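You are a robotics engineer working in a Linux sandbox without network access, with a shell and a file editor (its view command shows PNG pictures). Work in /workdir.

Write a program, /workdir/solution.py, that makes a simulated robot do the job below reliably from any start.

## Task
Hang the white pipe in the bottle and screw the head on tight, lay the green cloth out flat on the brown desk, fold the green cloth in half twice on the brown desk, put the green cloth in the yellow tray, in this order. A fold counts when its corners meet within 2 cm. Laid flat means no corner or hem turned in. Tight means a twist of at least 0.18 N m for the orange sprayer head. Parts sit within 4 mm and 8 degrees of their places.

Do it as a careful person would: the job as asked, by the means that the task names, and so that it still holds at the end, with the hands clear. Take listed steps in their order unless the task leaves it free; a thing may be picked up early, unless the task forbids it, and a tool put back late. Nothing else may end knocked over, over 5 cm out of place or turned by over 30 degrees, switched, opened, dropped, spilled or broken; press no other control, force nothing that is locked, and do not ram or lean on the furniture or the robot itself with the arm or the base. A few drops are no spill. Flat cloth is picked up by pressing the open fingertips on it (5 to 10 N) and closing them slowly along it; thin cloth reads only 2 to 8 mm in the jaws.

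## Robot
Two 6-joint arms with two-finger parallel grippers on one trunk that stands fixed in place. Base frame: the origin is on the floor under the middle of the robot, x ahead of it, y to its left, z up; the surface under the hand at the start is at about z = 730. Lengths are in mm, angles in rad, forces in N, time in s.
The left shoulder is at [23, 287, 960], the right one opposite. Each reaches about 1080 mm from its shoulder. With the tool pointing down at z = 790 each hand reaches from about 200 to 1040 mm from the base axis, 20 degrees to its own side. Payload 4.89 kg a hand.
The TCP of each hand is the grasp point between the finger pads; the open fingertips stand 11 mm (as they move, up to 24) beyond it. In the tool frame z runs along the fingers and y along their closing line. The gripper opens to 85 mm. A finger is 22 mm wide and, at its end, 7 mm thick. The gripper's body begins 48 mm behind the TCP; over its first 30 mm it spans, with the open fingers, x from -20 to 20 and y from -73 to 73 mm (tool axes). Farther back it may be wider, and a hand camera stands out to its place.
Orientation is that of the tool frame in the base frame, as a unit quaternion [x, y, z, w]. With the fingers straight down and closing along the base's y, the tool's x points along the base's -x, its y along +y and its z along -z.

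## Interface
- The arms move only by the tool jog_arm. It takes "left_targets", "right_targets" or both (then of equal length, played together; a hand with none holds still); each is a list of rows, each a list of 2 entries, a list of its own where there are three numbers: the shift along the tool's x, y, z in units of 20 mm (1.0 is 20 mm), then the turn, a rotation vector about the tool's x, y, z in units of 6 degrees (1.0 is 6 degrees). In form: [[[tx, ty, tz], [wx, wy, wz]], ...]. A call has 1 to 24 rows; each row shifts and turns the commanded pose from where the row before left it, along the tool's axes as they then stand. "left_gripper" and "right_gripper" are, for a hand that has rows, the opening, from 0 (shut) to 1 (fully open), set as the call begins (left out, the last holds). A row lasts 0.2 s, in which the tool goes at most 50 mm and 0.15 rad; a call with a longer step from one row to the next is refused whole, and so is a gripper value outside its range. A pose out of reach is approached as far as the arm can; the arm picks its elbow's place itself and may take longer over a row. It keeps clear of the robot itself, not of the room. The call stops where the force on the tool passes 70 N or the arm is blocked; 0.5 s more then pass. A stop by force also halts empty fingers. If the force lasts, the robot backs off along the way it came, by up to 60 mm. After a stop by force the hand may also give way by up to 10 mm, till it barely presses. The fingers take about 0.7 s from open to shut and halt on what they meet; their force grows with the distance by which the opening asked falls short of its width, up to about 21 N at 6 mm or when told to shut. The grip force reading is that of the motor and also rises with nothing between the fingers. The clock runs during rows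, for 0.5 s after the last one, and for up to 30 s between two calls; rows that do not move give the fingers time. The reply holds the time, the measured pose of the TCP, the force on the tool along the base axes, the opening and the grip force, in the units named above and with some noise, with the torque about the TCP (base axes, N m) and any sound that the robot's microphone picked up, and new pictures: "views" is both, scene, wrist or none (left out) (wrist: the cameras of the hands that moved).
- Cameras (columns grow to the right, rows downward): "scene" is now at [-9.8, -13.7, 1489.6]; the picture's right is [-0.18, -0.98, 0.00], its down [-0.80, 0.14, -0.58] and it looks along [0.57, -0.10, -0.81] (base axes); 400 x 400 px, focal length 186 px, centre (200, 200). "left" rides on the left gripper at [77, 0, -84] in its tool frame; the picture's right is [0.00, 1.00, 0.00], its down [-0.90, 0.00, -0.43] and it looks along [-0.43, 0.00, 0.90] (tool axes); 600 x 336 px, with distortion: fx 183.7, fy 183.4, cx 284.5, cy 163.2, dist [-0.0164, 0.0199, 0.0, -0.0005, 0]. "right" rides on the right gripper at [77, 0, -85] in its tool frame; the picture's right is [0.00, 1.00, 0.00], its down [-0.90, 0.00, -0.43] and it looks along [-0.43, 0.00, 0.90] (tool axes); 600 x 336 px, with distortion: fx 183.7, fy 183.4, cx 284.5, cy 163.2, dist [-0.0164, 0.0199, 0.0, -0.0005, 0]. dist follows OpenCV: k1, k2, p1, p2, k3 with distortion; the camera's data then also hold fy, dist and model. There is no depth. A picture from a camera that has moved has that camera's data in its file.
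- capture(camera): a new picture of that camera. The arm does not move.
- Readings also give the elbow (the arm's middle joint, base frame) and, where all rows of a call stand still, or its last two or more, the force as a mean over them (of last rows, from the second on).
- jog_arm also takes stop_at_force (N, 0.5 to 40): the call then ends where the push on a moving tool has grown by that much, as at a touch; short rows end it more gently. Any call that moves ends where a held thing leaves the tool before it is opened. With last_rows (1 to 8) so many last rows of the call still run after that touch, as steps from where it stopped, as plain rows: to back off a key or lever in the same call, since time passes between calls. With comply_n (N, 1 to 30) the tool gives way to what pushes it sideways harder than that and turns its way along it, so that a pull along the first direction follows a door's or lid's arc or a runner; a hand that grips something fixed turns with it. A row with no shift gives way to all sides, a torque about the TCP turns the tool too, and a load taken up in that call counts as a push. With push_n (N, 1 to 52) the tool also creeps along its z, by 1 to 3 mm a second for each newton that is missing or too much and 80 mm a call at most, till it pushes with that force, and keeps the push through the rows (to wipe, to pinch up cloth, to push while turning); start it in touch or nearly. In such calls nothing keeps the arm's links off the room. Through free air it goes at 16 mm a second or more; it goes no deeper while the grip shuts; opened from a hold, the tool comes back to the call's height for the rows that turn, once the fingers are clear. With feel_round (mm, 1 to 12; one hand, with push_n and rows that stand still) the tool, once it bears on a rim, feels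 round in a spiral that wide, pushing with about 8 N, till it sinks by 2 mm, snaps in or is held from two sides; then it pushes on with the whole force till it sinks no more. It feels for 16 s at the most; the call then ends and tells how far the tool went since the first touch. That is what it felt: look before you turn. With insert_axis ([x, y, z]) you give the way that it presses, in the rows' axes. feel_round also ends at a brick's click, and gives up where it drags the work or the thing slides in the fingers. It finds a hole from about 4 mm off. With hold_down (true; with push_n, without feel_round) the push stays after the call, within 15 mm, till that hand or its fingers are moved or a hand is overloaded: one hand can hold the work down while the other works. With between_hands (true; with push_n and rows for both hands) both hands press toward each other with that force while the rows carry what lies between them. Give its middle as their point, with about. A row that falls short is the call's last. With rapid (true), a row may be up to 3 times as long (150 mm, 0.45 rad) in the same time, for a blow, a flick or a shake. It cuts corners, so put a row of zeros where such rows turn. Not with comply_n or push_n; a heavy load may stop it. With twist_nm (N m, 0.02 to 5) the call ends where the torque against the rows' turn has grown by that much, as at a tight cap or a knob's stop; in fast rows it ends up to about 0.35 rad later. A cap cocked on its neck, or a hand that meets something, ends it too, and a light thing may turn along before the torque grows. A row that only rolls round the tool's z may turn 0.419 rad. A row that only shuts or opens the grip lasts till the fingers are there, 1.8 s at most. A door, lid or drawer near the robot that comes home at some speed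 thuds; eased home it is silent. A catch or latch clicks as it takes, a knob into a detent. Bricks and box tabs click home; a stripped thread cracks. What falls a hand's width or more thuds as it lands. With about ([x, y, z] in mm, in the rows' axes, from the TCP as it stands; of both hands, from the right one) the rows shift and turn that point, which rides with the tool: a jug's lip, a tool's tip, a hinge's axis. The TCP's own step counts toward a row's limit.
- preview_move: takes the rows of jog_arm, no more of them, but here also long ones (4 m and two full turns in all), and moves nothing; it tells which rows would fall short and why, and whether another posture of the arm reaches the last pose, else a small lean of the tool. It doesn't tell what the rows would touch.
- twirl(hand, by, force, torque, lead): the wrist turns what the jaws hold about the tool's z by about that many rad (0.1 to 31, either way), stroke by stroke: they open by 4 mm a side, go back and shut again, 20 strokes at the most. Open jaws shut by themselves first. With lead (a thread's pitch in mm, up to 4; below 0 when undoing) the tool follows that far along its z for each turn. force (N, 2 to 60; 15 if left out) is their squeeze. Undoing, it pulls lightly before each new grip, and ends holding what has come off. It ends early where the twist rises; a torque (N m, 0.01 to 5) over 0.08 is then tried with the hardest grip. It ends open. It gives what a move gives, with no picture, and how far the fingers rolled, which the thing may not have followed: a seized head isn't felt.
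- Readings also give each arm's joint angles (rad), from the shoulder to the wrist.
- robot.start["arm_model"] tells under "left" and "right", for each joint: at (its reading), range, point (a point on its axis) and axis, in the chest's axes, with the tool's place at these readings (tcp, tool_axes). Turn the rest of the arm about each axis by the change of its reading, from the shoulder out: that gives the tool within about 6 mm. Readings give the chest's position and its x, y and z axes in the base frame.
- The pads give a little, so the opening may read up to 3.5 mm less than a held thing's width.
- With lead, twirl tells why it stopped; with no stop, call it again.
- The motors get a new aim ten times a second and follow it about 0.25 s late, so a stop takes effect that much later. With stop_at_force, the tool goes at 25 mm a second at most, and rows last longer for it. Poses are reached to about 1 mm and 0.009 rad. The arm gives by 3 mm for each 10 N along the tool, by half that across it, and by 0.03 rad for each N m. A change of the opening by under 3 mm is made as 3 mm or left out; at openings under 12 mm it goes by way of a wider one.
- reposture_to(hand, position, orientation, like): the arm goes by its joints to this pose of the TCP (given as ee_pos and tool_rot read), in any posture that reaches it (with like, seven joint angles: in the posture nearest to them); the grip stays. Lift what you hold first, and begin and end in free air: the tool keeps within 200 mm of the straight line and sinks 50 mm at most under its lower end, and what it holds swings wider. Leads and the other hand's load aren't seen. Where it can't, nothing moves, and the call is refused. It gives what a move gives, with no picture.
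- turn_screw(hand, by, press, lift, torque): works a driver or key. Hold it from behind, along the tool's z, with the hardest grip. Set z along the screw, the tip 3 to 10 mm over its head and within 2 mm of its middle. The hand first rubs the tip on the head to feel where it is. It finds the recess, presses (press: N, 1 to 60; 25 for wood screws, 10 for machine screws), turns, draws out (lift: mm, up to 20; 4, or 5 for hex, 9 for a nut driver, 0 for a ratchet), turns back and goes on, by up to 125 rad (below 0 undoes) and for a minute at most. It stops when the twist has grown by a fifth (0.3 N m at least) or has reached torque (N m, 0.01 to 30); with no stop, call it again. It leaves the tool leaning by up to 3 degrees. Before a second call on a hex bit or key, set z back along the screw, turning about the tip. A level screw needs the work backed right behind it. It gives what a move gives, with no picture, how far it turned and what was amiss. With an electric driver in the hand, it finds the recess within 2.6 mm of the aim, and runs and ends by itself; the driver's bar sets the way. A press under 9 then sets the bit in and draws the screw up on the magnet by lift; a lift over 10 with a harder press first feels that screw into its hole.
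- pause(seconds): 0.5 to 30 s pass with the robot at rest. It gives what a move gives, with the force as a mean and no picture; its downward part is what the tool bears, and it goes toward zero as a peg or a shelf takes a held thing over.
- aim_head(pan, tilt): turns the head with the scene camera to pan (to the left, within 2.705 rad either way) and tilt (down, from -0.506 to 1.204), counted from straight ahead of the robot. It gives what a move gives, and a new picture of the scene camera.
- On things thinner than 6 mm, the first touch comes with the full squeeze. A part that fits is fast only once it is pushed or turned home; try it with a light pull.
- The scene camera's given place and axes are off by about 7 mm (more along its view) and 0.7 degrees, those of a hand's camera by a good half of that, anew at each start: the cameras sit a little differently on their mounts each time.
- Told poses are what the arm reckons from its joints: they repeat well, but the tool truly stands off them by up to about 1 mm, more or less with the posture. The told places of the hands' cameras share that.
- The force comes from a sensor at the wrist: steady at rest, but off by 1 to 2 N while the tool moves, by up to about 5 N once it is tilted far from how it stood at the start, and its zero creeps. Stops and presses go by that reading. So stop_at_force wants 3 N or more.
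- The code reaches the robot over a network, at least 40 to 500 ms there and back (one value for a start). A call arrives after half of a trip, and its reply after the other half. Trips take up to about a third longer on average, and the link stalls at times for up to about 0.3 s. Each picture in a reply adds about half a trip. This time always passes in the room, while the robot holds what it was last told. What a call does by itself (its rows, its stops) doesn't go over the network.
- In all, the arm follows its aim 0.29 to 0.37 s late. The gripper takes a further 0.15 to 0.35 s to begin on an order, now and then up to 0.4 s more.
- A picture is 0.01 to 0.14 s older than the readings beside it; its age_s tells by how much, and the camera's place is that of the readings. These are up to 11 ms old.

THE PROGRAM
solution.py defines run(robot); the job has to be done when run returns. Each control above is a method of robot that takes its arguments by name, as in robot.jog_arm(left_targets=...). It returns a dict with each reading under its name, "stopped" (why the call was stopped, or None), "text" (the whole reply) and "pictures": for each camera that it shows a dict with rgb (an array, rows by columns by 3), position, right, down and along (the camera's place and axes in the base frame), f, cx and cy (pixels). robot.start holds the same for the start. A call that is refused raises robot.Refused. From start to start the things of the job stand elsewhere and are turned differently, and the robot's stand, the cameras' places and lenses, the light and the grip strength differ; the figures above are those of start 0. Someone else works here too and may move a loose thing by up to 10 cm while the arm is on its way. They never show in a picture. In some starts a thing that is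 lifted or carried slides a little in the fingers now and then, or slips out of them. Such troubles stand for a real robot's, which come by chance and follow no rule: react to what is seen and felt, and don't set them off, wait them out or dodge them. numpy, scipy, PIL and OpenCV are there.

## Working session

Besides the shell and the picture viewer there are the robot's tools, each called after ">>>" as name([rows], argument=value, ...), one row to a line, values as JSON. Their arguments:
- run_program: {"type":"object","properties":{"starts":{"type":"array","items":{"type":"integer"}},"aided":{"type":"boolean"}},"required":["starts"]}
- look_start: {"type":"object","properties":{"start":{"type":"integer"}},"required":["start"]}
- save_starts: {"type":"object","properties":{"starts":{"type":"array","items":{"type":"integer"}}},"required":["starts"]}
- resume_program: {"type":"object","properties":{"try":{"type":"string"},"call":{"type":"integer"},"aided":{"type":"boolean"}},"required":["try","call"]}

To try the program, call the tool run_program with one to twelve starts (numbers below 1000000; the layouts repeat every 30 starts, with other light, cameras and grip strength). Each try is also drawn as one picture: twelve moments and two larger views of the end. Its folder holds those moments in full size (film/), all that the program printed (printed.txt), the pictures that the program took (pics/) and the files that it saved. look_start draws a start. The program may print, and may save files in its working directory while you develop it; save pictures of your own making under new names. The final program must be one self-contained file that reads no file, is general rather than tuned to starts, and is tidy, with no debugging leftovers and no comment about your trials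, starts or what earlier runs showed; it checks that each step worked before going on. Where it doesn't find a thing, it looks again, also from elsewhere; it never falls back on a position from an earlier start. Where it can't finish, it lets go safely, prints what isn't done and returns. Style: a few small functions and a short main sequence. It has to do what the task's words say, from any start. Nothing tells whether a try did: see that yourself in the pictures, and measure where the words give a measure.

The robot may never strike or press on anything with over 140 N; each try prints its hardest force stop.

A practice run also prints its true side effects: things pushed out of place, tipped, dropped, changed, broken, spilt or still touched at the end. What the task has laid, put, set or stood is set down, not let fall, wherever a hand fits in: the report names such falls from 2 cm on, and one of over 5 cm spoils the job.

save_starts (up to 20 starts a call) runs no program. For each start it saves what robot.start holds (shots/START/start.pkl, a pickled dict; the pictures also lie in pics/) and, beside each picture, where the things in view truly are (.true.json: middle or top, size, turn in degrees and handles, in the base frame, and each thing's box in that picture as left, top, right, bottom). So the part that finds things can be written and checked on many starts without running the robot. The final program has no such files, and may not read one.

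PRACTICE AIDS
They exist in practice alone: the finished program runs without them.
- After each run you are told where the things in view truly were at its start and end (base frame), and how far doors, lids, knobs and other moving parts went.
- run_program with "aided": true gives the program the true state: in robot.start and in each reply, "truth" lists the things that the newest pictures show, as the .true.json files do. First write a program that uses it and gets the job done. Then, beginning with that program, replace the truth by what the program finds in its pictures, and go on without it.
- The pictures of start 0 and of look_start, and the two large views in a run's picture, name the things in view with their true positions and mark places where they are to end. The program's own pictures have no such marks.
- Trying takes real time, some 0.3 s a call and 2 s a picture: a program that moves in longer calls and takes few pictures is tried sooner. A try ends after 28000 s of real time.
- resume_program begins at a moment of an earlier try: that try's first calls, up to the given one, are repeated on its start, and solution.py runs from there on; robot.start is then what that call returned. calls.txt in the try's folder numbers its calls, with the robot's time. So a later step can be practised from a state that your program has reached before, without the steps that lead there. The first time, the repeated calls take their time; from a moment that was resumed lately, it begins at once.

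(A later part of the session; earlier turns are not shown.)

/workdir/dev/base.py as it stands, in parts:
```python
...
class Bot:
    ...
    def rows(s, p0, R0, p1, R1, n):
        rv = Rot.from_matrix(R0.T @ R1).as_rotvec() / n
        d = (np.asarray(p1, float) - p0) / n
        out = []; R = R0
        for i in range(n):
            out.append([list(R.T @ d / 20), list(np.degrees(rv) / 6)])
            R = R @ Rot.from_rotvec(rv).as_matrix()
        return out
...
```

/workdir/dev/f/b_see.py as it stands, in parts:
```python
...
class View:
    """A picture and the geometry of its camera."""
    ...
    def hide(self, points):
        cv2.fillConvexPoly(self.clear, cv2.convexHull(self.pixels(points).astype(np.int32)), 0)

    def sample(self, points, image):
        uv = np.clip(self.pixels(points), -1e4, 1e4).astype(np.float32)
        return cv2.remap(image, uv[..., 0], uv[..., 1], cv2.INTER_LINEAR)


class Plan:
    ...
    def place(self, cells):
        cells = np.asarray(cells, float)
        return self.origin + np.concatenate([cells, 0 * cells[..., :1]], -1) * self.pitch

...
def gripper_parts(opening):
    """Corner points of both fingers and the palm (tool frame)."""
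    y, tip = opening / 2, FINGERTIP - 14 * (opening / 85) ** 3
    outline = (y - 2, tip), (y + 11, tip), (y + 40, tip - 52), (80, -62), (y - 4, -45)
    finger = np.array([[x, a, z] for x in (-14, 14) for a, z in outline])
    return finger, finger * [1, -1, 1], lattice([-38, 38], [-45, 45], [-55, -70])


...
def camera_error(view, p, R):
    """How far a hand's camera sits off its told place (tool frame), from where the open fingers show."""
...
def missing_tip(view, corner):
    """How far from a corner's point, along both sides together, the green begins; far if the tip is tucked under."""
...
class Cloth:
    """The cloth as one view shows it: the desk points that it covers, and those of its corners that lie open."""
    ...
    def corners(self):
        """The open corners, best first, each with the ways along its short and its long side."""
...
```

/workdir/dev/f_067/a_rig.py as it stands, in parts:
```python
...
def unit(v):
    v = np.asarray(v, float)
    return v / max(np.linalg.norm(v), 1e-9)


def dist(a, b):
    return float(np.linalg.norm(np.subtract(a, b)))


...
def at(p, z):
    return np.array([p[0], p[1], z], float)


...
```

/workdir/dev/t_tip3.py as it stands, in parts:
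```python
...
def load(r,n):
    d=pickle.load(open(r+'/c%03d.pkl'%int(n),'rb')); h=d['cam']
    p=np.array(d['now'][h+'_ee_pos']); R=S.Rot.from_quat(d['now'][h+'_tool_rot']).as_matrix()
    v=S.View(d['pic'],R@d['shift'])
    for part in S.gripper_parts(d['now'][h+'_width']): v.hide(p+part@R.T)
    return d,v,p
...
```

View /workdir/tmp/m1.png

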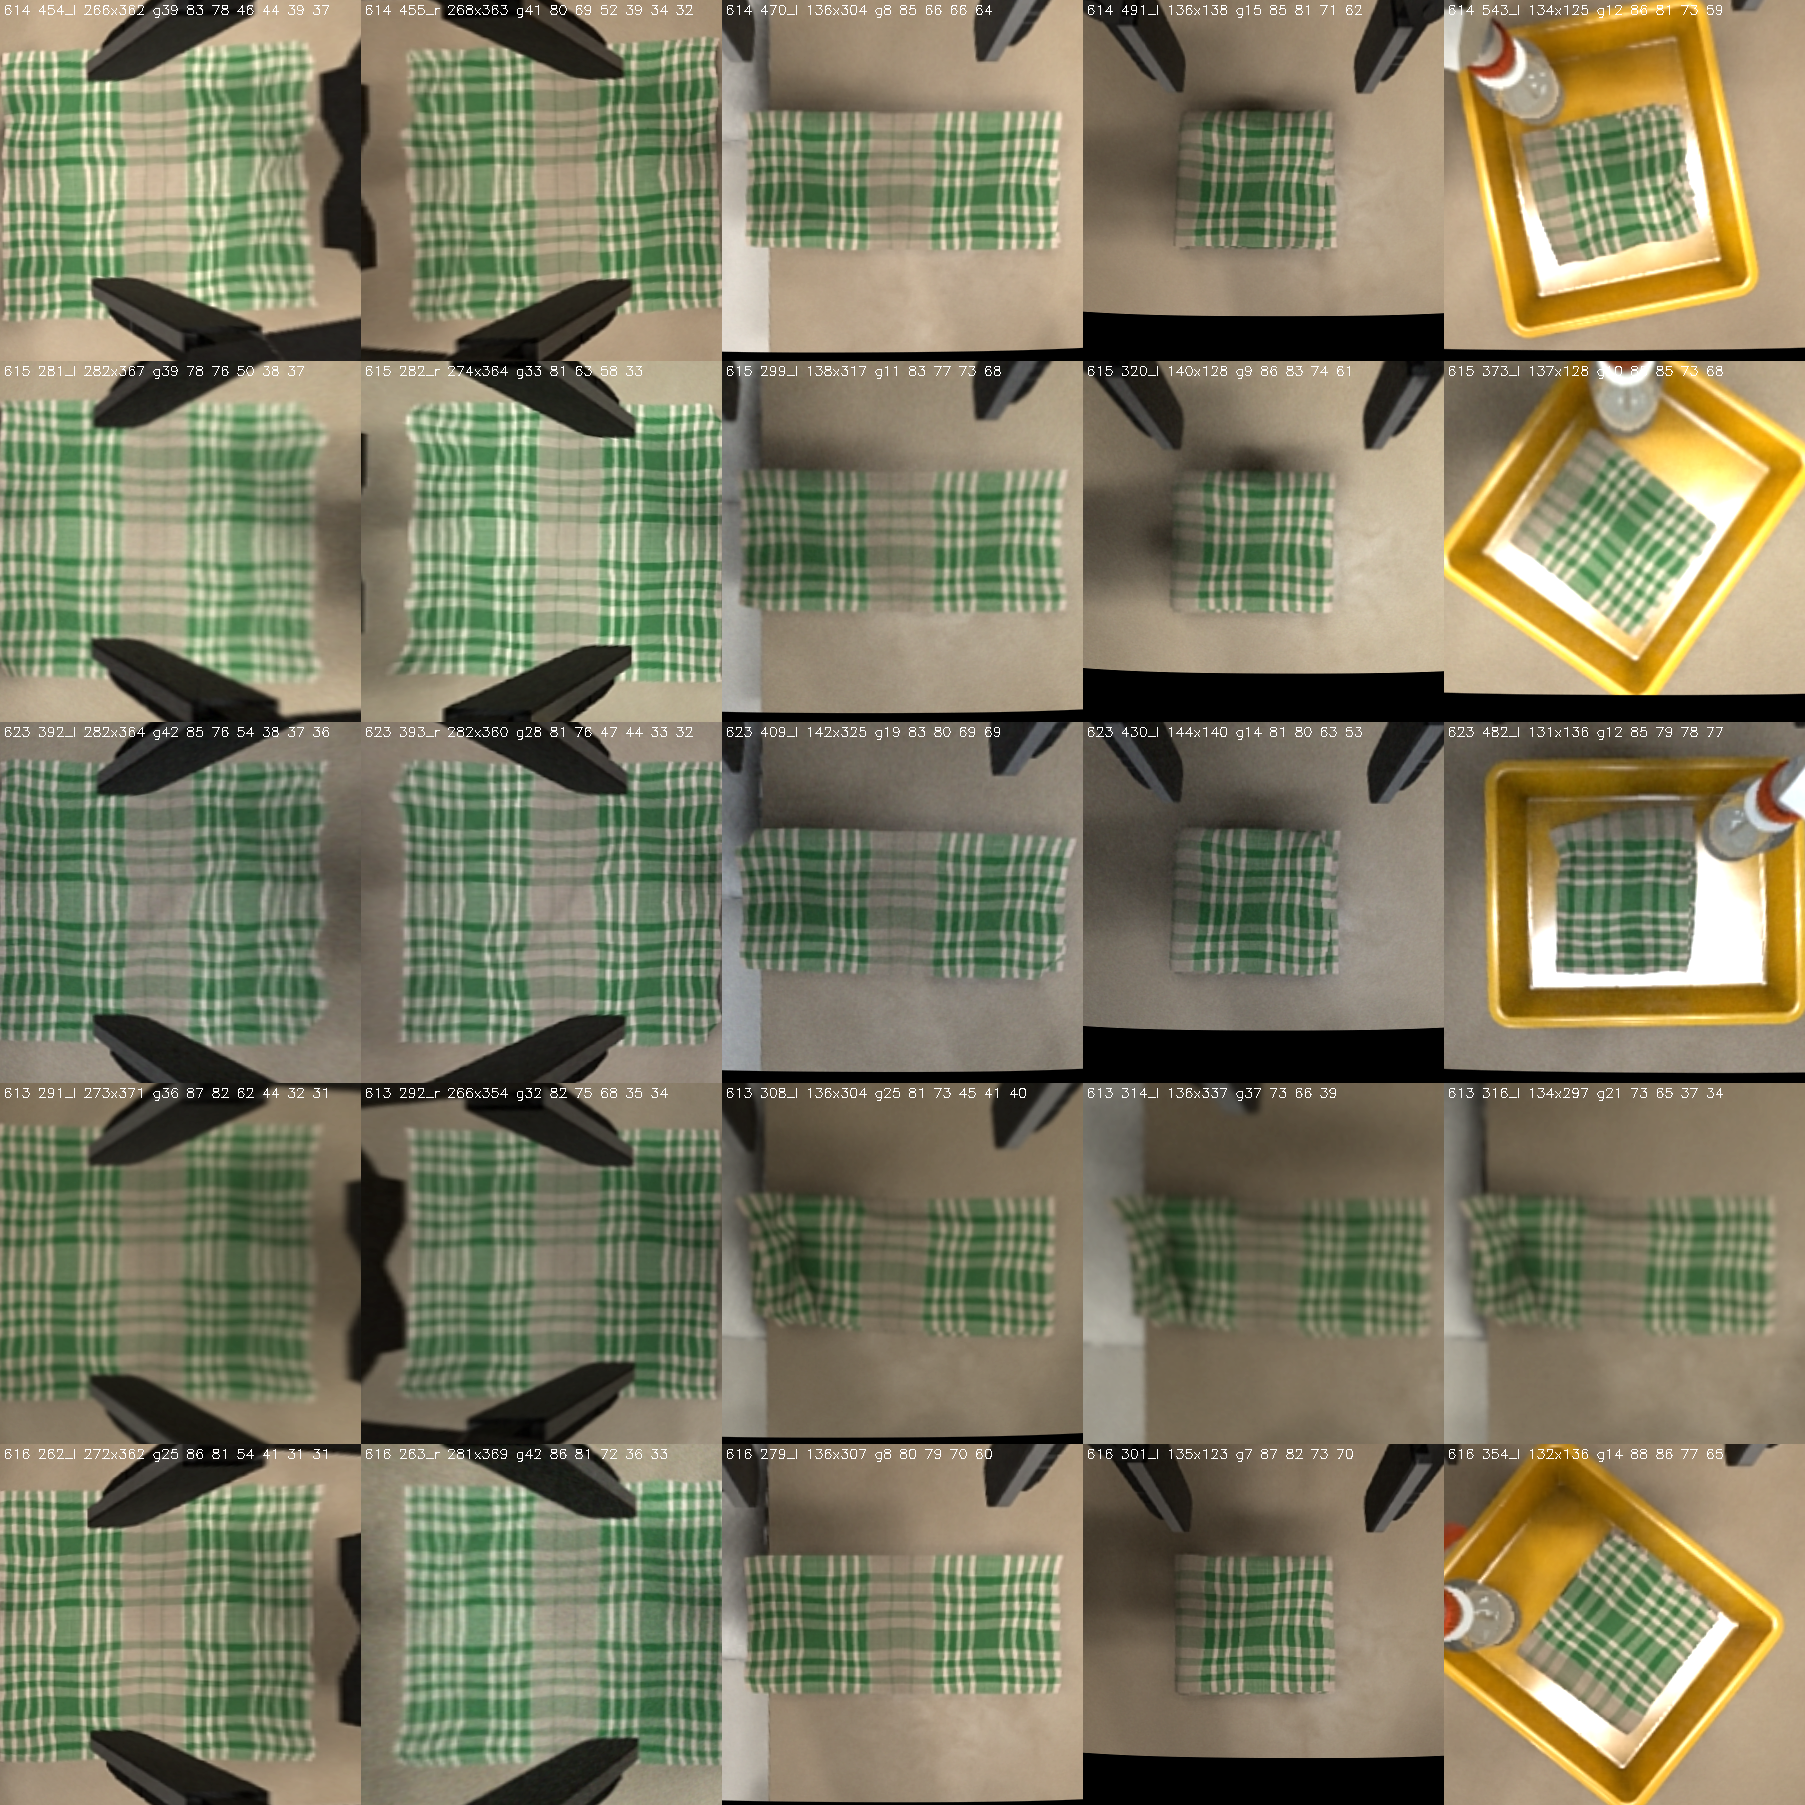

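View /workdir/tmp/m2.png

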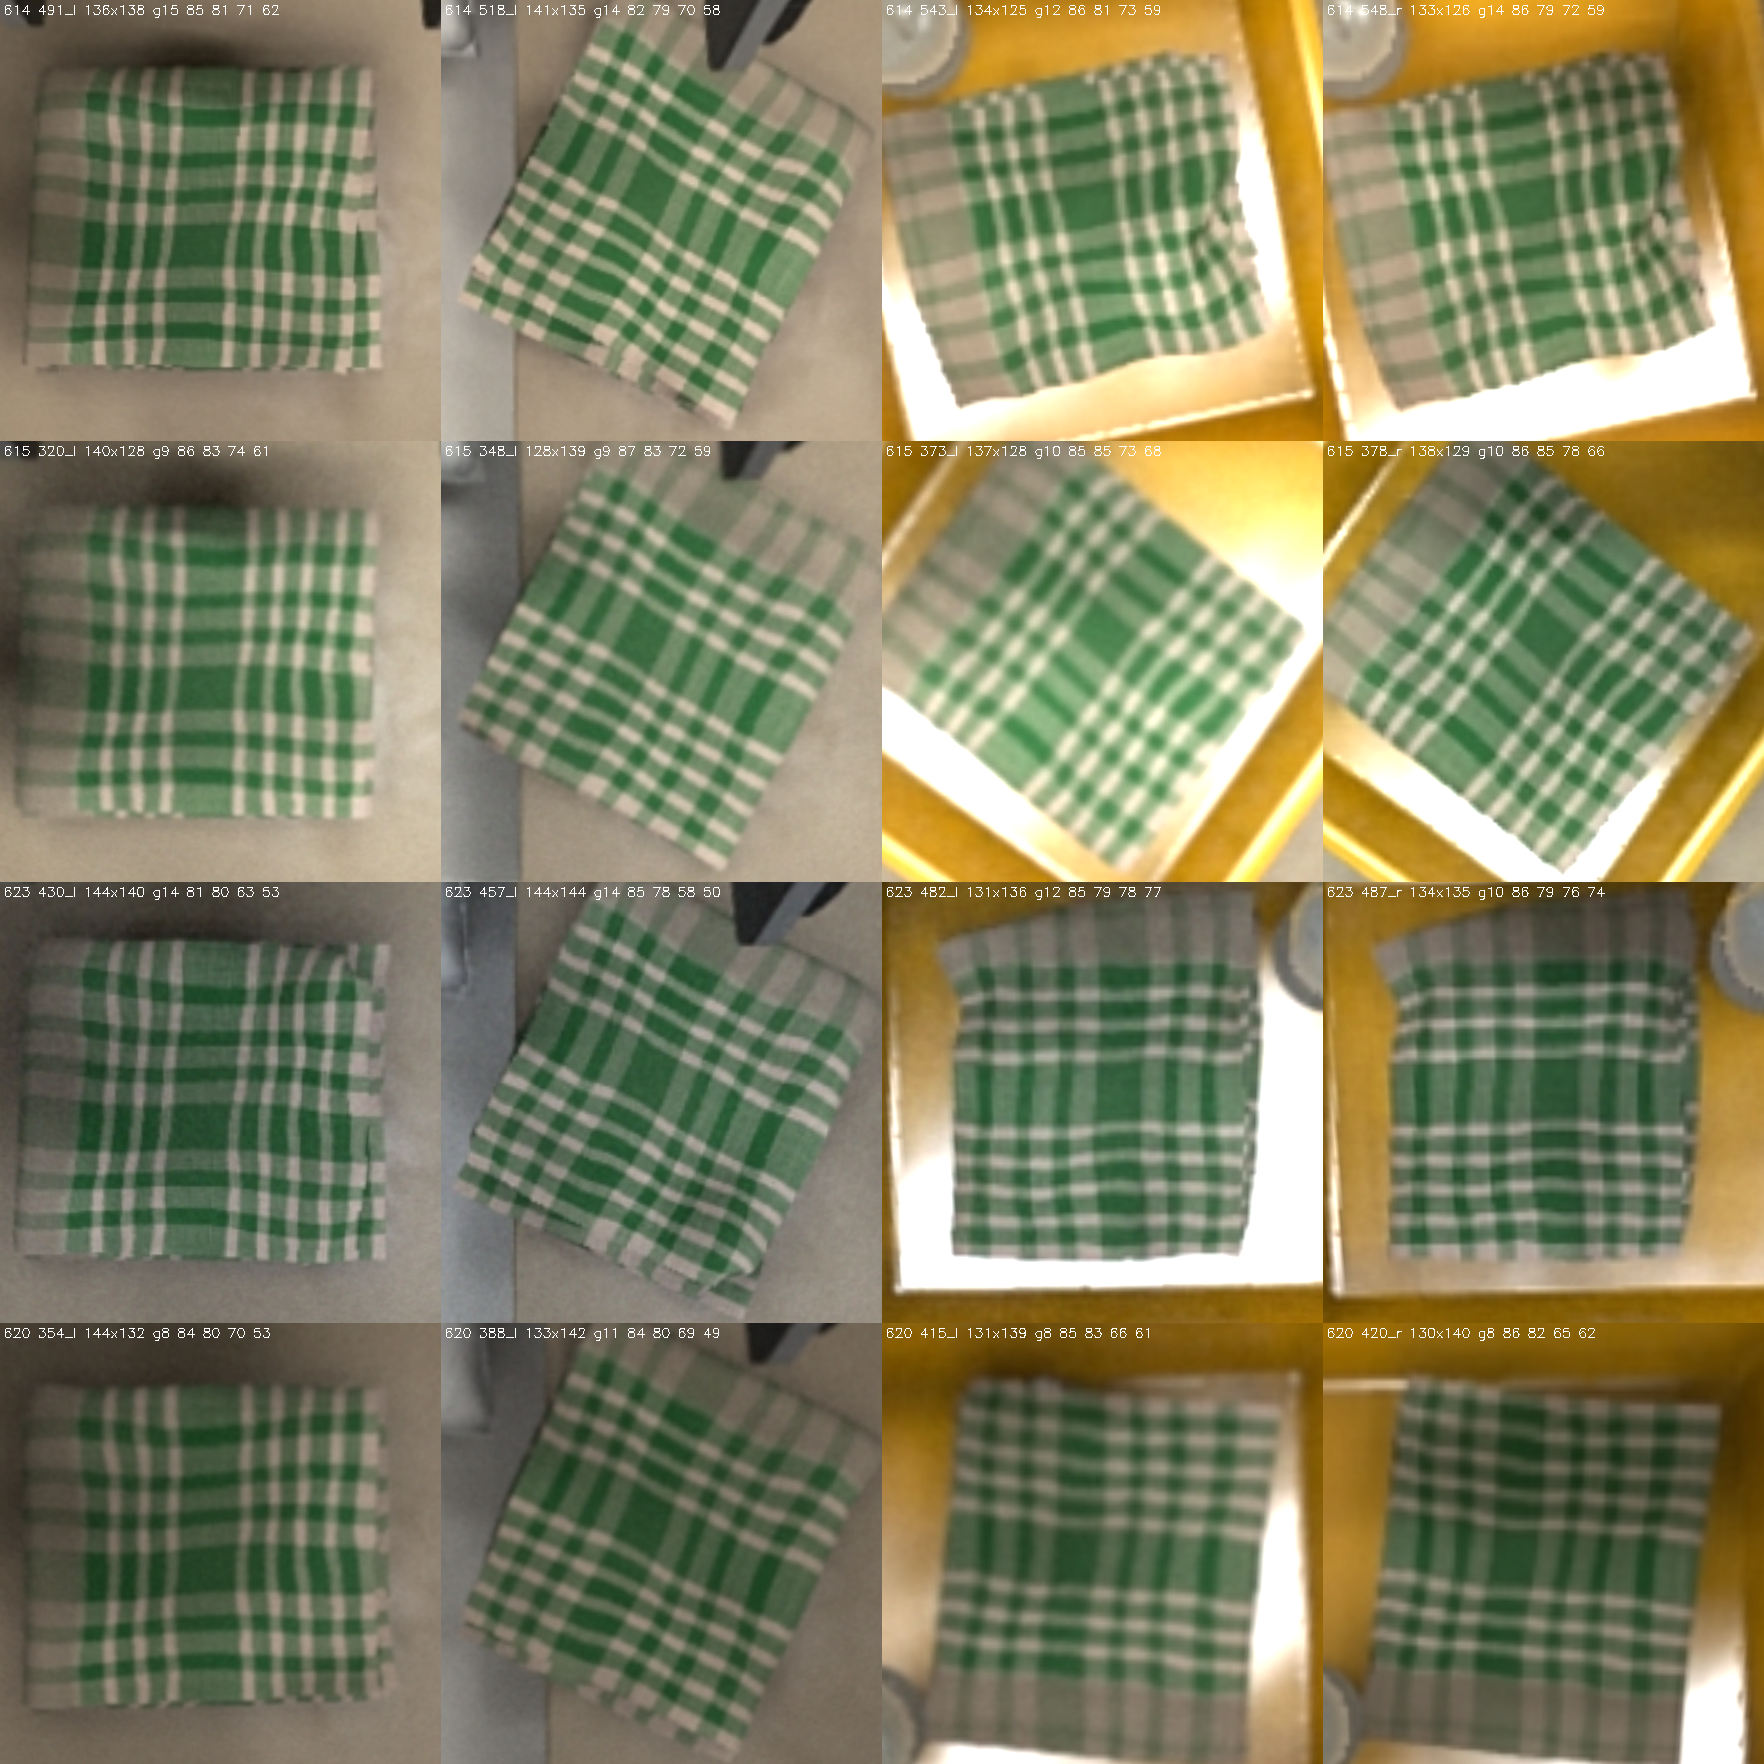

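```bash
cd /workdir/dev; cat > t_sh.py <<'E'
import sys,re,glob,json,numpy as np
for d in sorted(glob.glob('/workdir/runs/058_start*')+glob.glob('/workdir/runs/06[3457]_start*')):
    K=None; S={}; edge=None
    for l in open(d+'/log.txt'):
        m=re.search(r'cloth (\[\[.*?\]\])',l)
        if m and l.startswith('      ='): K=np.array(json.loads(m[1]),float)
        if l.startswith('! fits'): S={'flat':K}
        for tag in ('F0','F1','s ','> ','w','arc','F2','P '):
            if l.startswith('! '+tag) and tag.strip() not in S and 'flat' in S and (tag=='F0' or 'F0' in S): S[tag.strip()]=K
        if l.startswith('! P ') and 'F1' in S:
            F=S['F1']; L=np.argsort(-F[:,1]); left,right=L[:2],L[2:]
            lo=right[np.argmin(F[right,2])]; up=right[np.argmax(F[right,2])]
            lol,upl=lo^2,up^2
            o=lambda K,a,b,s=1:'%3d'%(s*(K[a,1]-K[b,1]))
            z=lambda K:'%2d %2d %2d %2d'%tuple(K[[lo,up,lol,upl],2]-730)
            print(d[14:].replace('_start','/'),'edge%d'%(F[left,1].max()//50*50),'flat z',z(S['flat']),'| F0 L',o(S['F0'],lol,upl),'R',o(S['F0'],lo,up,-1),'| F1 L',o(F,lol,upl),'R',o(F,lo,up,-1),'z',z(F),'| clamp L',o(S['w'],lol,upl),'| F2 L',o(S['F2'],lol,upl,-1),'R',o(S['F2'],lo,up,-1),'in',o(S['F2'],upl,up,-1),'| P L',o(K,lol,upl,-1),'R',o(K,lo,up,-1),'in',o(K,upl,up,-1),'z',z(K))
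            S={}
E
python3 t_sh.py; grep -n "340" f_05*/d_cloth.py f_063/d_cloth.py | grep fling
```

```text
058/246 edge550 flat z  4  1 13  1 | F0 L -11 R  -3 | F1 L  -6 R  -3 z  1  2 11 -9 | clamp L -13 | F2 L   0 R  -4 in  -6 | P L   2 R  -4 in  -6 z  1  3  4  8
058/247 edge550 flat z  3  7  1  1 | F0 L  -2 R   0 | F1 L  -1 R   0 z  1  9  0 -8 | clamp L  -7 | F2 L   2 R   0 in  -3 | P L   2 R   0 in  -3 z  1  4  7  8
058/248 edge550 flat z  8  2  1  5 | F0 L  -2 R  -3 | F1 L   3 R  -3 z  1  5  0 -11 | clamp L  -5 | F2 L   4 R  -3 in  -8 | P L   5 R  -3 in  -8 z  1  6  9 16
058/249 edge550 flat z  9  9  1  1 | F0 L   0 R   0 | F1 L   0 R   0 z  1  1  1  1 | clamp L   0 | F2 L   0 R   0 in  18 | P L   0 R   0 in  18 z  1  1  4  4
058/250 edge600 flat z 21  1  1  2 | F0 L -29 R  -2 | F1 L -15 R  -2 z  1  2  3 -21 | clamp L -28 | F2 L -19 R  -3 in -13 | P L -19 R  -2 in -12 z  1  2 10 19
058/250 edge600 flat z  5  3  1  6 | F0 L -28 R  -6 | F1 L  -3 R  -6 z  1  2  0 -27 | clamp L -20 | F2 L  71 R  -6 in -99 | P L  68 R  -6 in -100 z  1  3 19  8
058/251 edge600 flat z  2  4  1  1 | F0 L  -1 R  -1 | F1 L   2 R  -1 z  4  8 -5 -11 | clamp L  -1 | F2 L   3 R  -1 in  -3 | P L   3 R  -2 in  -3 z  1  2 10 11
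058/252 edge550 flat z  3  5 14  6 | F0 L -25 R  -8 | F1 L -21 R  -7 z  1 12 15 -9 | clamp L -30 | F2 L  -8 R  -6 in  -9 | P L -12 R  -7 in  -6 z  1  3  5 23
058/253 edge450 flat z  3  1  1  1 | F0 L  -3 R  -1 | F1 L  -2 R  -1 z  1  2 -2 -2 | clamp L  -1 | F2 L   5 R   0 in   1 | P L   5 R   0 in   1 z  1  3  4  7
058/254 edge600 flat z  2  3  1  5 | F0 L -19 R  -3 | F1 L -17 R  -2 z  6  9  2 -8 | clamp L -20 | F2 L -12 R  -2 in  -4 | P L -13 R  -2 in  -3 z  1  3 10 17
058/255 edge600 flat z  1  1  8  1 | F0 L  -5 R   0 | F1 L  -1 R  -1 z  1  2  5 -7 | clamp L  -4 | F2 L   3 R  -1 in  -4 | P L   4 R  -1 in  -4 z  1  2  5  9
058/255 edge600 flat z  1  1  6  1 | F0 L   3 R   9 | F1 L   1 R   8 z  2  3  4  1 | clamp L   2 | F2 L  12 R   6 in  -4 | P L  10 R   4 in  -4 z  1  1 11 13
058/256 edge500 flat z  3  1  1  2 | F0 L   2 R   0 | F1 L   7 R  -1 z  1  2 -1 -10 | clamp L   4 | F2 L   6 R  -1 in  -6 | P L   6 R   0 in  -5 z  1  2  9 10
058/257 edge500 flat z 12  8  1  3 | F0 L  -5 R  -2 | F1 L  -1 R  -1 z  1 15  2 -10 | clamp L  -5 | F2 L   2 R  -1 in  -1 | P L   2 R   0 in   0 z  1  5  7 13
058/257 edge500 flat z  2  2 12 14 | F0 L  -6 R -30 | F1 L   7 R -30 z  2  3 11 -15 | clamp L  -4 | F2 L   8 R -31 in -10 | P L   5 R -31 in  -8 z  2  1  3 23
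063/273 edge500 flat z  1 12 10  2 | F0 L   1 R   3 | F1 L   7 R   2 z  1 13  6 -10 | clamp L  -5 | F2 L  10 R   1 in  -6 | P L  10 R   2 in  -6 z  1  5  5 10
063/278 edge550 flat z  7  2 10  1 | F0 L  -4 R  -3 | F1 L   0 R  -2 z  1  9 10 -8 | clamp L  -4 | F2 L   2 R  -1 in  -3 | P L   2 R  -1 in  -3 z  1  2  5  7
063/280 edge600 flat z  5  9  5  1 | F0 L   5 R   8 | F1 L   3 R   8 z  1 14 -2 -4 | clamp L   2 | F2 L   7 R   7 in   6 | P L   7 R   6 in   5 z  1  6  4  9
063/282 edge550 flat z  7  1  1  1 | F0 L   4 R   9 | F1 L   4 R   8 z  1  2 -10 -10 | clamp L   3 | F2 L  17 R   8 in -12 | P L  16 R   7 in -11 z  1  2  9  7
063/284 edge600 flat z  2  4  1  1 | F0 L  -5 R  -5 | F1 L  -2 R  -4 z  1  5 -4 -10 | clamp L  -4 | F2 L   3 R  -4 in  -7 | P L   3 R  -4 in  -7 z  1  7 10 10
063/285 edge600 flat z  3  6  2  1 | F0 L  -2 R  -2 | F1 L   0 R  -2 z  6 11 -3 -9 | clamp L  -4 | F2 L   3 R  -2 in  -4 | P L   2 R  -2 in  -4 z  1  2  4  6
063/288 edge600 flat z  1  1  1  4 | F0 L  -6 R  -6 | F1 L   3 R  -6 z  1  2  0 -13 | clamp L  -6 | F2 L   2 R  -6 in  -7 | P L   2 R  -6 in  -6 z  1  2 12 13
063/294 edge550 flat z  1  1  1  1 | F0 L   0 R   0 | F1 L   0 R   0 z  1  1 -8 -8 | clamp L   0 | F2 L   0 R   0 in  -3 | P L   0 R   0 in  -3 z  2  2 10 10
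063/298 edge500 flat z  9  9  8  8 | F0 L   0 R   0 | F1 L   0 R   0 z  1  1  4  4 | clamp L   0 | F2 L   0 R   0 in  -2 | P L   0 R   0 in  -2 z  1  1  4  4
064/302 edge550 flat z  1  1  1  1 | F0 L   0 R   0 | F1 L   0 R   0 z  3  3 -6 -6 | clamp L   0 | F2 L   0 R   0 in  -4 | P L   0 R   0 in  -4 z  2  2 12 12
064/303 edge500 flat z  1  1 12 12 | F0 L   0 R   0 | F1 L   0 R   0 z  1  1 -3 -3 | clamp L   0 | F2 L   0 R   0 in  -6 | P L   0 R   0 in  -7 z  1  1 16 16
064/304 edge600 flat z  1  1  1  1 | F0 L   0 R   0 | F1 L   0 R   0 z  1  1 -4 -4 | clamp L   0 | F2 L   0 R   0 in  -4 | P L   0 R   0 in  -4 z  1  1  7  7
064/308 edge550 flat z  1  1 14 14 | F0 L   0 R   0 | F1 L   0 R   0 z  2  2 -8 -8 | clamp L   0 | F2 L   0 R   0 in  -8 | P L   0 R   0 in  -8 z  2  2 18 18
064/309 edge550 flat z  4  3  1  5 | F0 L   2 R   2 | F1 L   9 R   2 z  1  5 -2 -12 | clamp L   3 | F2 L   6 R   3 in  -2 | P L   6 R   3 in  -2 z  1  2  9 13
064/310 edge600 flat z  1 13  1  9 | F0 L   6 R  12 | F1 L   7 R  13 z  1 13 -10 -10 | clamp L   5 | F2 L  13 R   8 in  -4 | P L  13 R   6 in  -6 z  1  9 10 12
064/314 edge600 flat z  5 11  1  1 | F0 L -11 R -12 | F1 L -10 R -11 z  1  9  1 -2 | clamp L -13 | F2 L -23 R -11 in  -5 | P L -25 R -11 in  -6 z  1  7 12  8
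064/315 edge600 flat z  1  3  3  1 | F0 L   1 R  -1 | F1 L   2 R  -1 z  3  6 -7 -9 | clamp L   0 | F2 L   4 R  -1 in  -6 | P L   4 R  -1 in  -6 z  2  4  6  9
064/318 edge600 flat z  1  9  1  2 | F0 L  -5 R  -2 | F1 L  -2 R  -2 z  1 10  2 -8 | clamp L  -6 | F2 L   4 R  -3 in  -6 | P L   5 R  -3 in  -6 z  1  6  9 15
064/322 edge550 flat z  4  4  1  1 | F0 L  -4 R  -5 | F1 L  -4 R  -4 z  1  7  1 -1 | clamp L  -4 | F2 L   1 R  -4 in  -1 | P L   1 R  -4 in  -1 z  1  2  8  9
065/332 edge550 flat z  1  1  1  1 | F0 L   2 R   3 | F1 L   4 R   3 z  1  2 -8 -8 | clamp L   2 | F2 L   8 R   4 in  -9 | P L   8 R   4 in  -9 z  1  2  5  6
065/340 edge600 flat z  9  1  1 23 | F0 L  -6 R  -1 | F1 L   0 R  -1 z  1  2  0 -16 | clamp L  -4 | F2 L   6 R  -2 in -10 | P L   3 R  -2 in  -9 z  1  2 14 20
065/344 edge600 flat z  1  7  1  1 | F0 L  -3 R  -1 | F1 L  -3 R  -1 z  1  7 -3 -5 | clamp L  -2 | F2 L   7 R  -1 in  -8 | P L   7 R  -1 in  -8 z  1  4  6  7
065/348 edge600 flat z  1  1  2  2 | F0 L  -8 R -11 | F1 L  -8 R -11 z  5  8  3 -5 | clamp L  -9 | F2 L   1 R -10 in  -7 | P L   1 R -11 in  -7 z  1  2  4  6
065/358 edge500 flat z  1  1  1  1 | F0 L   0 R   0 | F1 L   0 R   0 z  1  1 -9 -9 | clamp L   0 | F2 L   0 R   0 in  -4 | P L   0 R   0 in  -4 z  2  2  7  7
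065/362 edge550 flat z  1  5  1  3 | F0 L   3 R   3 | F1 L   2 R   3 z  1  6 -9 -8 | clamp L   1 | F2 L   8 R   3 in  -5 | P L   8 R   3 in  -5 z  1  5  7  9
065/374 edge600 flat z  1  1  1  1 | F0 L   0 R   0 | F1 L   3 R   0 z  9 12 -10 -14 | clamp L   0 | F2 L   4 R   0 in   1 | P L   4 R   0 in   1 z  5  7 10 11
065/378 edge600 flat z 11  1 13  1 | F0 L -14 R  -3 | F1 L -10 R  -4 z  3  8 12 -8 | clamp L -18 | F2 L   0 R  -4 in  -2 | P L   0 R  -4 in  -2 z  1  2  4  6
067/400 edge600 flat z  1  1  1  1 | F0 L   0 R   0 | F1 L   0 R   0 z  1  1 -4 -4 | clamp L   0 | F2 L   0 R   0 in  -5 | P L   0 R   0 in  -5 z  1  1  4  4
067/401 edge600 flat z  2  8  6  1 | F0 L  -5 R   0 | F1 L  -5 R   0 z  1 10 10  2 | clamp L  -6 | F2 L   4 R  -2 in  -6 | P L   3 R  -2 in  -5 z  1  3  3  5
067/402 edge550 flat z  6  8  1  1 | F0 L   2 R   1 | F1 L   3 R   2 z  1 13 -8 -8 | clamp L  -1 | F2 L   7 R   1 in  -3 | P L   8 R   1 in  -3 z  1  1  9 10
067/422 edge550 flat z  1  1  1  1 | F0 L   0 R   0 | F1 L   0 R   0 z  2  2  3  3 | clamp L   0 | F2 L   0 R   0 in -18 | P L   0 R   0 in -22 z  1  1  7  7
067/430 edge600 flat z  8  2  3  1 | F0 L   2 R   1 | F1 L   2 R   0 z  1  6 -8 -9 | clamp L   0 | F2 L  11 R   1 in  -9 | P L  10 R   1 in  -8 z  1  3  5  4
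067/431 edge600 flat z  5  1  4  6 | F0 L   1 R  -2 | F1 L   9 R  -1 z  1  2  6 -12 | clamp L   2 | F2 L   7 R  -1 in  -6 | P L   7 R   0 in  -5 z  1  2  4 14
067/433 edge450 flat z  1  3  1  1 | F0 L   2 R   5 | F1 L   2 R   5 z  1  6 -7 -7 | clamp L  -6 | F2 L  12 R   3 in  -9 | P L  11 R   4 in  -7 z  1  1  3  5
067/434 edge600 flat z  1  1  5  9 | F0 L  10 R  18 | F1 L   1 R  18 z  1  4 -13 11 | clamp L  13 | F2 L  -1 R  19 in  17 | P L  -2 R  20 in  18 z  1  3 16  5
067/436 edge500 flat z  3  9  1  1 | F0 L  -5 R  -2 | F1 L  -5 R  -2 z  1 11  0  1 | clamp L  -3 | F2 L   4 R  -2 in  -1 | P L   5 R  -2 in  -1 z  1  6  6  9
067/438 edge600 flat z  1  1 10 10 | F0 L   0 R   0 | F1 L   0 R   0 z  1  1 -14 -14 | clamp L   0 | F2 L   0 R   0 in -10 | P L   0 R   0 in  -9 z  2  2 19 19
067/448 edge500 flat z  1  1 12  1 | F0 L  -6 R  -1 | F1 L  -4 R   0 z  1  3 14 -7 | clamp L  -7 | F2 L   1 R   0 in  -5 | P L   1 R   0 in  -4 z  1  3  4  6
f_050/d_cloth.py:320:    fling(rig, turns, SIDES[1] - 32, STRIP - 15, 1, at([x, min(y - 45, 340)], DESK))
f_051/d_cloth.py:323:    fling(rig, turns, SIDES[1] - 32, STRIP - 15, 1, at([x, min(y - 45, 340)], DESK))
f_058/d_cloth.py:325:    fling(rig, turns, SIDES[1] - 32, STRIP - 15, 1, at([x, min(y - 45, 340)], DESK))
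f_063/d_cloth.py:333:    fling(rig, turns, SIDES[1] - 32, STRIP - 15, 1, at([x, min(y - 45, 340)], DESK))
```

```bash
cd /workdir/dev; cat > t_x.py <<'E'
import sys,json,glob,numpy as np,cv2,pickle
sys.path.insert(0,'.'); import final_068 as S
from PIL import Image
from multiprocessing import Pool
def V(f,sh=None):
    j=json.load(open(f[:-4]+'.json')); j['rgb']=np.array(Image.open(f).convert('RGB')); v=S.View(j)
    R=np.column_stack([S.unit(-0.9*v.axes[1]-0.43*v.axes[2]),v.axes[0],S.unit(-0.43*v.axes[1]+0.9*v.axes[2])]); p=v.eye-R@np.array([77,0,-84.])
    if sh is None: return S.camera_error(v,p,R)
    v=S.View(j,R@sh); v.p=p
    for part in S.gripper_parts(85): v.hide(p+part@R.T)
    return v
def one(s):
    fs=sorted(glob.glob(f'/workdir/runs/06?_start{s}/pics/*.png')); sh={'l':V(fs[0]),'r':V(fs[1])}; fs=fs[3:]
    n=lambda q:int(fs[q].split('/')[-1][:3]); out=[]
    for k,f in enumerate(fs):
        if k>4 and k+1<len(fs) and 'right' in fs[k-1] and n(k-1)-n(k-2)==1 and n(k-3)-n(k-4)==1 and 'right' in fs[k-3] and n(k)-n(k-1)>12:
            row=[]
            for q in (k-4,k-3,k-2,k-1):
                v=V(fs[q],sh[fs[q].split('/')[-1][4]]); cs=[c for c in S.Cloth(v,v.p).corners() if c.fit>0.45 and 115<S.dist(S.at(v.p,730),c.place)<165]
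                cs=sorted(cs,key=lambda c:-c.fit)[:2]; cs=sorted(cs,key=lambda c:c.place[0]+0.3*c.place[1])
                for c in cs:
                    g=np.mgrid[-20:50:0.5,-20:50:0.5].transpose(1,2,0)
                    row.append((c.fit,S.missing_tip(v,c),v.sample(c.place+2*S.UP+g@c.sides,v.rgb),c.place))
            out.append((s,n(k),row))
    return out
if __name__=='__main__':
    with Pool(2) as p: D=sum(p.map(one,range(600,624)),[])
    pickle.dump(D,open('/workdir/tmp/x.pkl','wb'))
    for s,n,row in D: print(s,n,' '.join('%2d/%4.1f'%(r[0]*100,r[1])+(' |' if i==3 else '') for i,r in enumerate(row)))
E
time python3 t_x.py; python3 - <<'E'
import pickle,numpy as np,cv2
from PIL import Image
D=pickle.load(open('/workdir/tmp/x.pkl','rb')); rows=[]
for s,n,row in D:
    if s in (603,604,614,615,616,620,623,600,618,619) and len(row)==8:
        t=[]
        for r in row:
            im=cv2.resize(np.clip(r[2]*1.4,0,255).astype(np.uint8),(165,165)); cv2.putText(im,'%d %d/%.1f'%(s,r[0]*100,r[1]),(2,12),0,0.42,(255,255,0),1); t.append(im)
        rows.append(np.hstack(t))
Image.fromarray(np.vstack(rows)).save('/workdir/tmp/m.png')
E
```

```text
600 297 73/15.0 86/ 8.5 72/10.0 84/10.5 | 81/ 9.5 87/ 9.5 80/ 7.5 85/10.5
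601 276 77/15.0 85/ 9.5 60/15.0 86/10.5 | 82/10.5 86/ 8.0 79/ 9.0 87/10.0
602 274 84/ 8.0 71/17.0 82/10.5 71/ 9.5 | 84/ 7.5 79/12.5 83/10.0 78/ 8.0
603 341 80/14.5 72/14.5 84/ 9.5 71/-0.5 | 84/12.0 84/10.0 84/ 9.0 80/11.0
603 773 78/ 9.0 53/ 4.5 76/12.0 74/12.0 | 82/ 8.5 71/10.5 81/11.0 79/10.0
604 367 83/ 8.0 87/ 7.5 58/16.5 77/11.5 | 81/ 7.5 87/ 7.0 81/10.5 84/ 9.5
605 271 74/-2.0 86/ 7.5 66/ 1.0 86/10.0 | 82/ 9.5 87/ 8.0 76/ 9.0 86/ 9.5
606 272 77/14.0 84/ 9.0 79/ 9.5 87/ 8.0 | 81/10.5 84/ 7.5 86/ 9.0 83/-1.0
607 271 77/13.5 79/11.5 68/13.5 75/ 5.0 | 83/ 9.0 86/10.5 79/10.5 81/13.0
608 300 68/ 9.5 86/ 8.0 58/ 7.0 72/ 8.5 | 77/ 7.0 85/ 9.0 77/13.5 79/ 8.5
609 261 84/10.5 64/ 0.5 85/ 9.0 84/10.5 | 85/ 8.0 78/11.0 85/ 8.5 87/ 8.0
610 305 86/ 8.0 82/ 6.5 76/-3.0 76/13.0 | 87/ 8.5 81/ 7.0 79/ 7.0 82/10.5
611 266 77/13.0 87/ 9.0 74/11.0 85/10.0 | 81/ 9.0 86/ 8.5 77/ 9.0 86/10.5
612 346 85/10.0 85/ 7.5 80/10.0 60/ 1.5 | 86/ 9.5 84/ 7.0 81/ 9.5 78/ 9.5
613 308 76/13.5 87/ 8.5 74/11.0 82/11.0 | 81/10.5 86/ 8.0 78/ 9.0 86/ 9.5
614 470 81/ 7.0 73/14.5 70/12.0 67/ 8.0 | 83/ 6.5 83/10.0 83/ 9.0 71/ 8.0
615 299 74/21.5 52/ 2.0 83/ 9.0 70/19.0 | 79/15.0 76/10.0 81/ 7.5 72/17.5
616 279 77/14.0 87/ 8.5 76/10.5 79/13.5 | 81/11.0 86/ 8.5 80/ 9.0 85/10.0
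617 313 79/11.5 73/11.5 86/ 8.5 77/13.5 | 82/11.5 80/ 9.5 86/ 8.0 81/12.0
618 314 85/ 9.5 78/10.0 85/11.5 79/-1.0 | 86/ 9.5 80/ 8.0 85/10.5 79/-1.5
619 299 76/12.5 82/10.0 75/11.5 86/ 9.5 | 81/ 9.0 85/ 8.5 80/ 9.5 86/ 9.5
620 333 80/11.0 57/ 2.5 76/13.0 81/10.5 | 85/10.0 85/ 8.5 81/12.0 86/ 6.5
621 275 75/14.5 83/12.0 66/12.5 86/10.5 | 80/11.0 85/11.0 80/ 9.5 85/10.0
622 262 77/14.5 87/ 9.0 71/13.5 84/12.0 | 81/11.5 87/ 9.0 78/ 8.0 86/10.0
623 409 86/ 8.5 67/ 0.0 73/20.0 75/11.5 | 86/ 9.0 75/10.5 74/18.0 81/ 9.0
real	0m55.666s
user	1m36.601s
sys	0m5.002s
```

View /workdir/tmp/m.png

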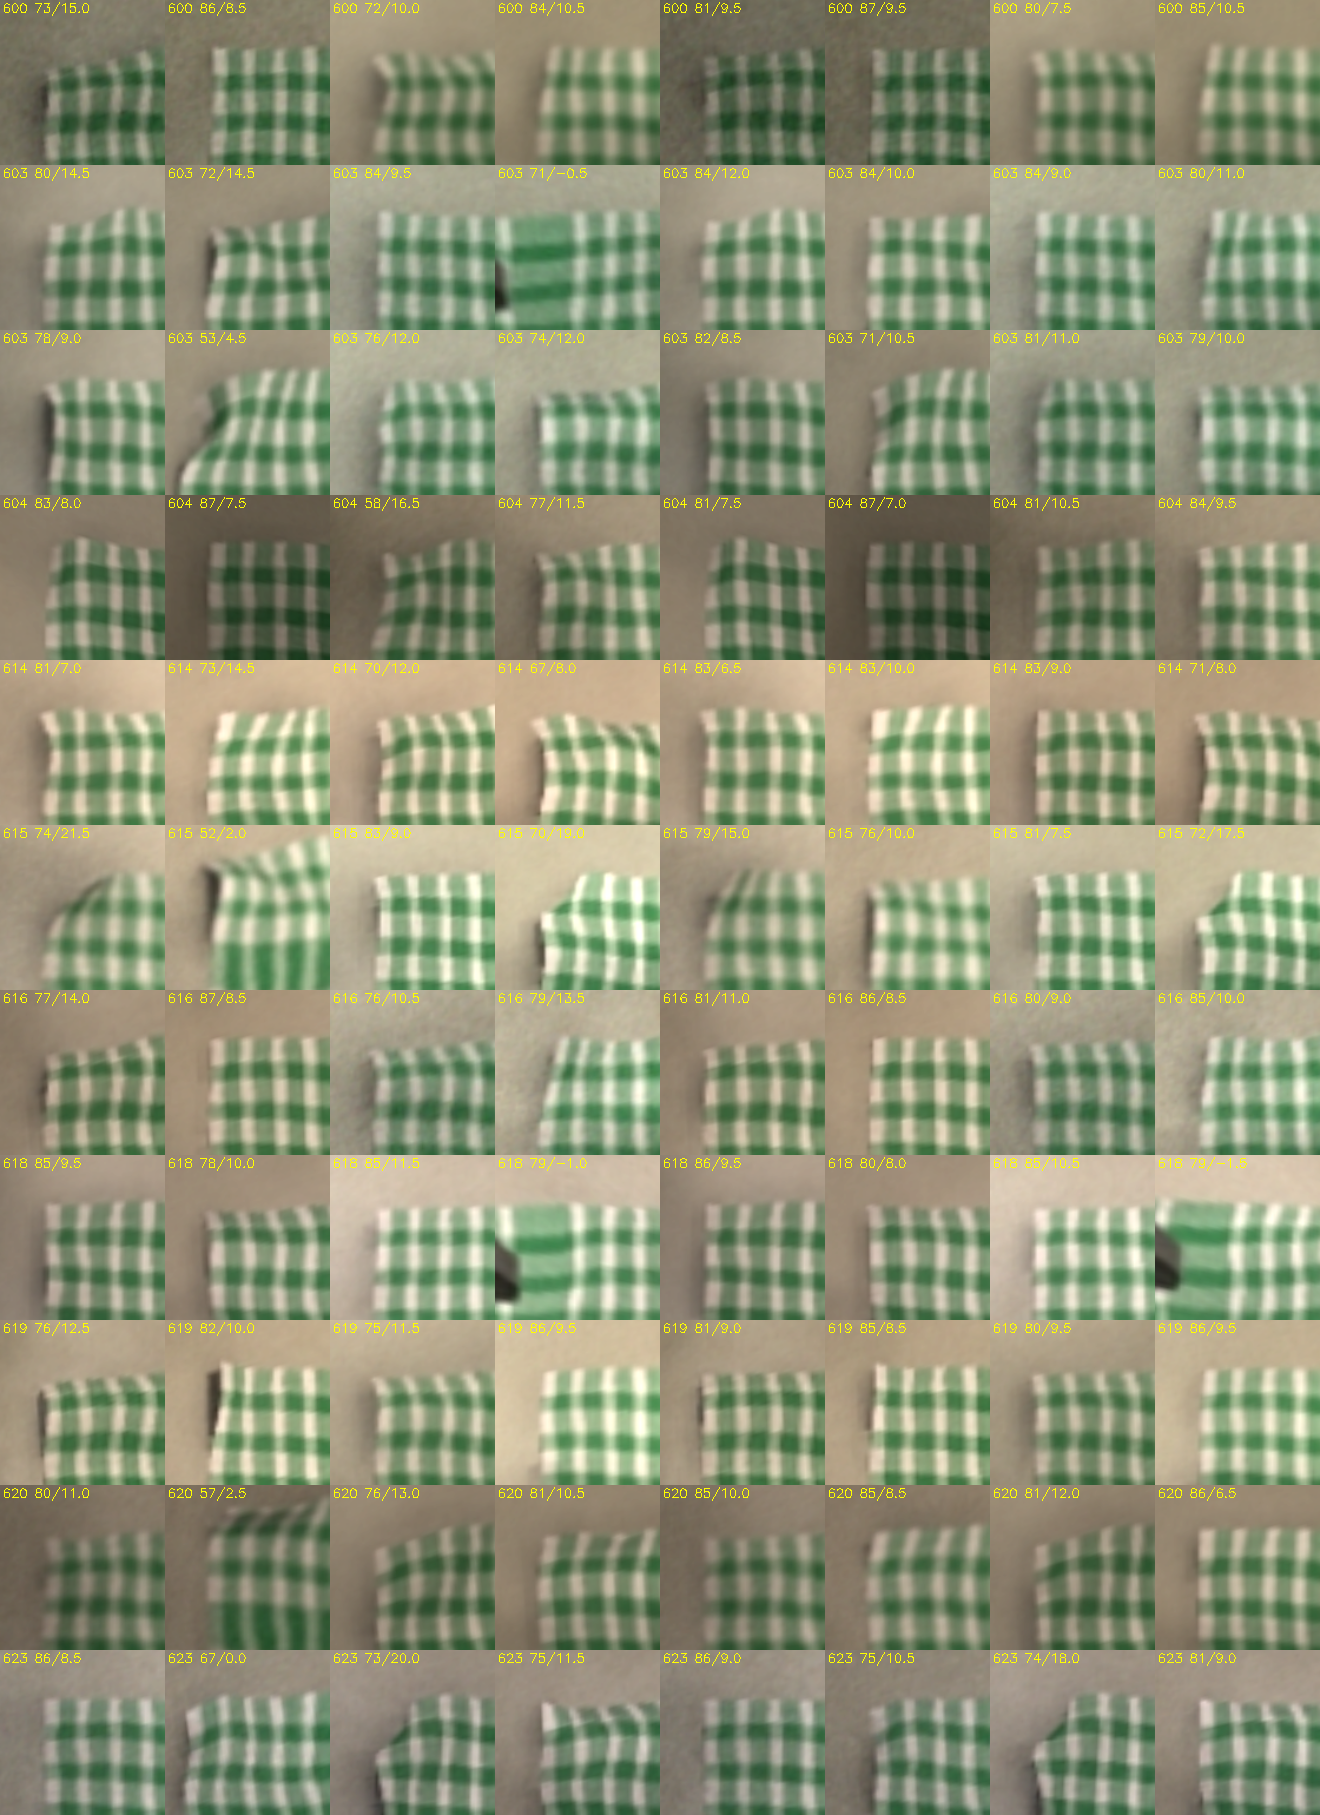

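```bash
cd /workdir/dev; ls -d ../runs/04[4-7]*; cat sh.py | head -20; for r in 045 046; do grep -h "cloth \[\[\|drag\|^!" ../runs/${r}_start*/log.txt | cut -c1-170 | head -40; echo; done; python3 t_fin.py 190 0.7 7 069/615/-22:-12 069/623/-33:-12 069/614/-38:-12 >/dev/null
```

```text
../runs/044_start8
../runs/045_start8
../runs/046_start8
../runs/047_start8

def frame(robot):
    c = robot.truth['green cloth']; K = at(TK(robot).mean(0), DESK); Q = [at(q, DESK) for q in c['corners']]
    Q.sort(key=lambda q: dist(q, K)); C = Q[3]; S, M = sorted(Q[1:3], key=lambda q: dist(q, K))
    return K, S, M, C

def kk(robot, tag):
    K, S, M, C = frame(robot); offs(robot, tag, unit(K - M), unit(S - K)); log('!', K[:2].round(), np.degrees(bearing(K - S)))

def shove(rig, middle, ahead, half, angle, radius, run):
    R = tool_down(min((bearing(ahead), bearing(-ahead)), key=lambda h: abs(wrap(h + angle / 2 - np.pi))))
    p = middle - (half + 23) * ahead
    touch_down(rig, {'left': (p, R)}, 80)
    z = rig.pose('left')[0][2]; pivot = middle + np.sign(angle) * radius * normal(ahead)
    poses = [(at(p, z), R)]
    for a in np.linspace(0, angle, int(abs(angle) / 0.07) + 2):
        poses.append((at(pivot + turn(UP * a) @ (p + 12 * ahead - pivot), z), turn(UP * a) @ R))
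    (q, Q), n = poses[-1], int(run / 12) + 1
    poses += [(q + turn(UP * angle) @ ahead * run * s, Q) for s in np.arange(1, n + 1) / n]
    rig.jog({'left': to_rows(poses[0], poses[1:])}, push_n=2)
      = bottle [666, -435, 809] y-93 t0 pipe [618, -291, 741] y-93 t86 head [567, -415, 764] y-93 t0 cloth [[518, 30, 732], [520, 29, 731], [521, 25, 739], [527, 21, 737]
! 0 max13 -3/-3/2 -2/-1/1 1/0/9 5/5/7 t16
! [522.0, 26.0]
      = cloth [[517, 30, 732], [520, 29, 731], [520, 26, 739], [527, 22, 738]] 0.27 top 746
      = cloth [[442, 304, 732], [442, 301, 731], [442, 306, 741], [440, 294, 739]] 0.27 top 751
      = cloth [[478, 531, 732], [476, 529, 731], [484, 536, 740], [470, 527, 739]] 0.27 top 753
      = cloth [[478, 531, 732], [476, 529, 731], [484, 536, 740], [470, 526, 739]] 0.27 top 752
! moved max17 0/0/2 0/1/1 -5/-7/10 5/6/9 t22
! [477.0, 530.0]

      = bottle [666, -435, 809] y-93 t0 pipe [618, -291, 741] y-93 t86 head [567, -415, 764] y-93 t0 cloth [[518, 30, 732], [520, 29, 731], [521, 25, 739], [527, 21, 737]
! 0 max13 -3/-3/2 -2/-1/1 1/0/9 5/5/7 t16
! [522.0, 26.0] -176.77
      = cloth [[371, 277, 732], [370, 274, 731], [366, 273, 739], [363, 267, 738]] 0.26 top 747
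      = cloth [[378, 558, 732], [376, 556, 731], [373, 555, 739], [369, 549, 738]] 0.26 top 746
      = cloth [[378, 569, 730], [377, 567, 730], [373, 566, 739], [369, 560, 738]] 0.27 top 745
! moved max15 -3/-3/0 -2/-1/0 1/0/9 5/5/8 t15
! [374.0, 566.0] 91.98
```

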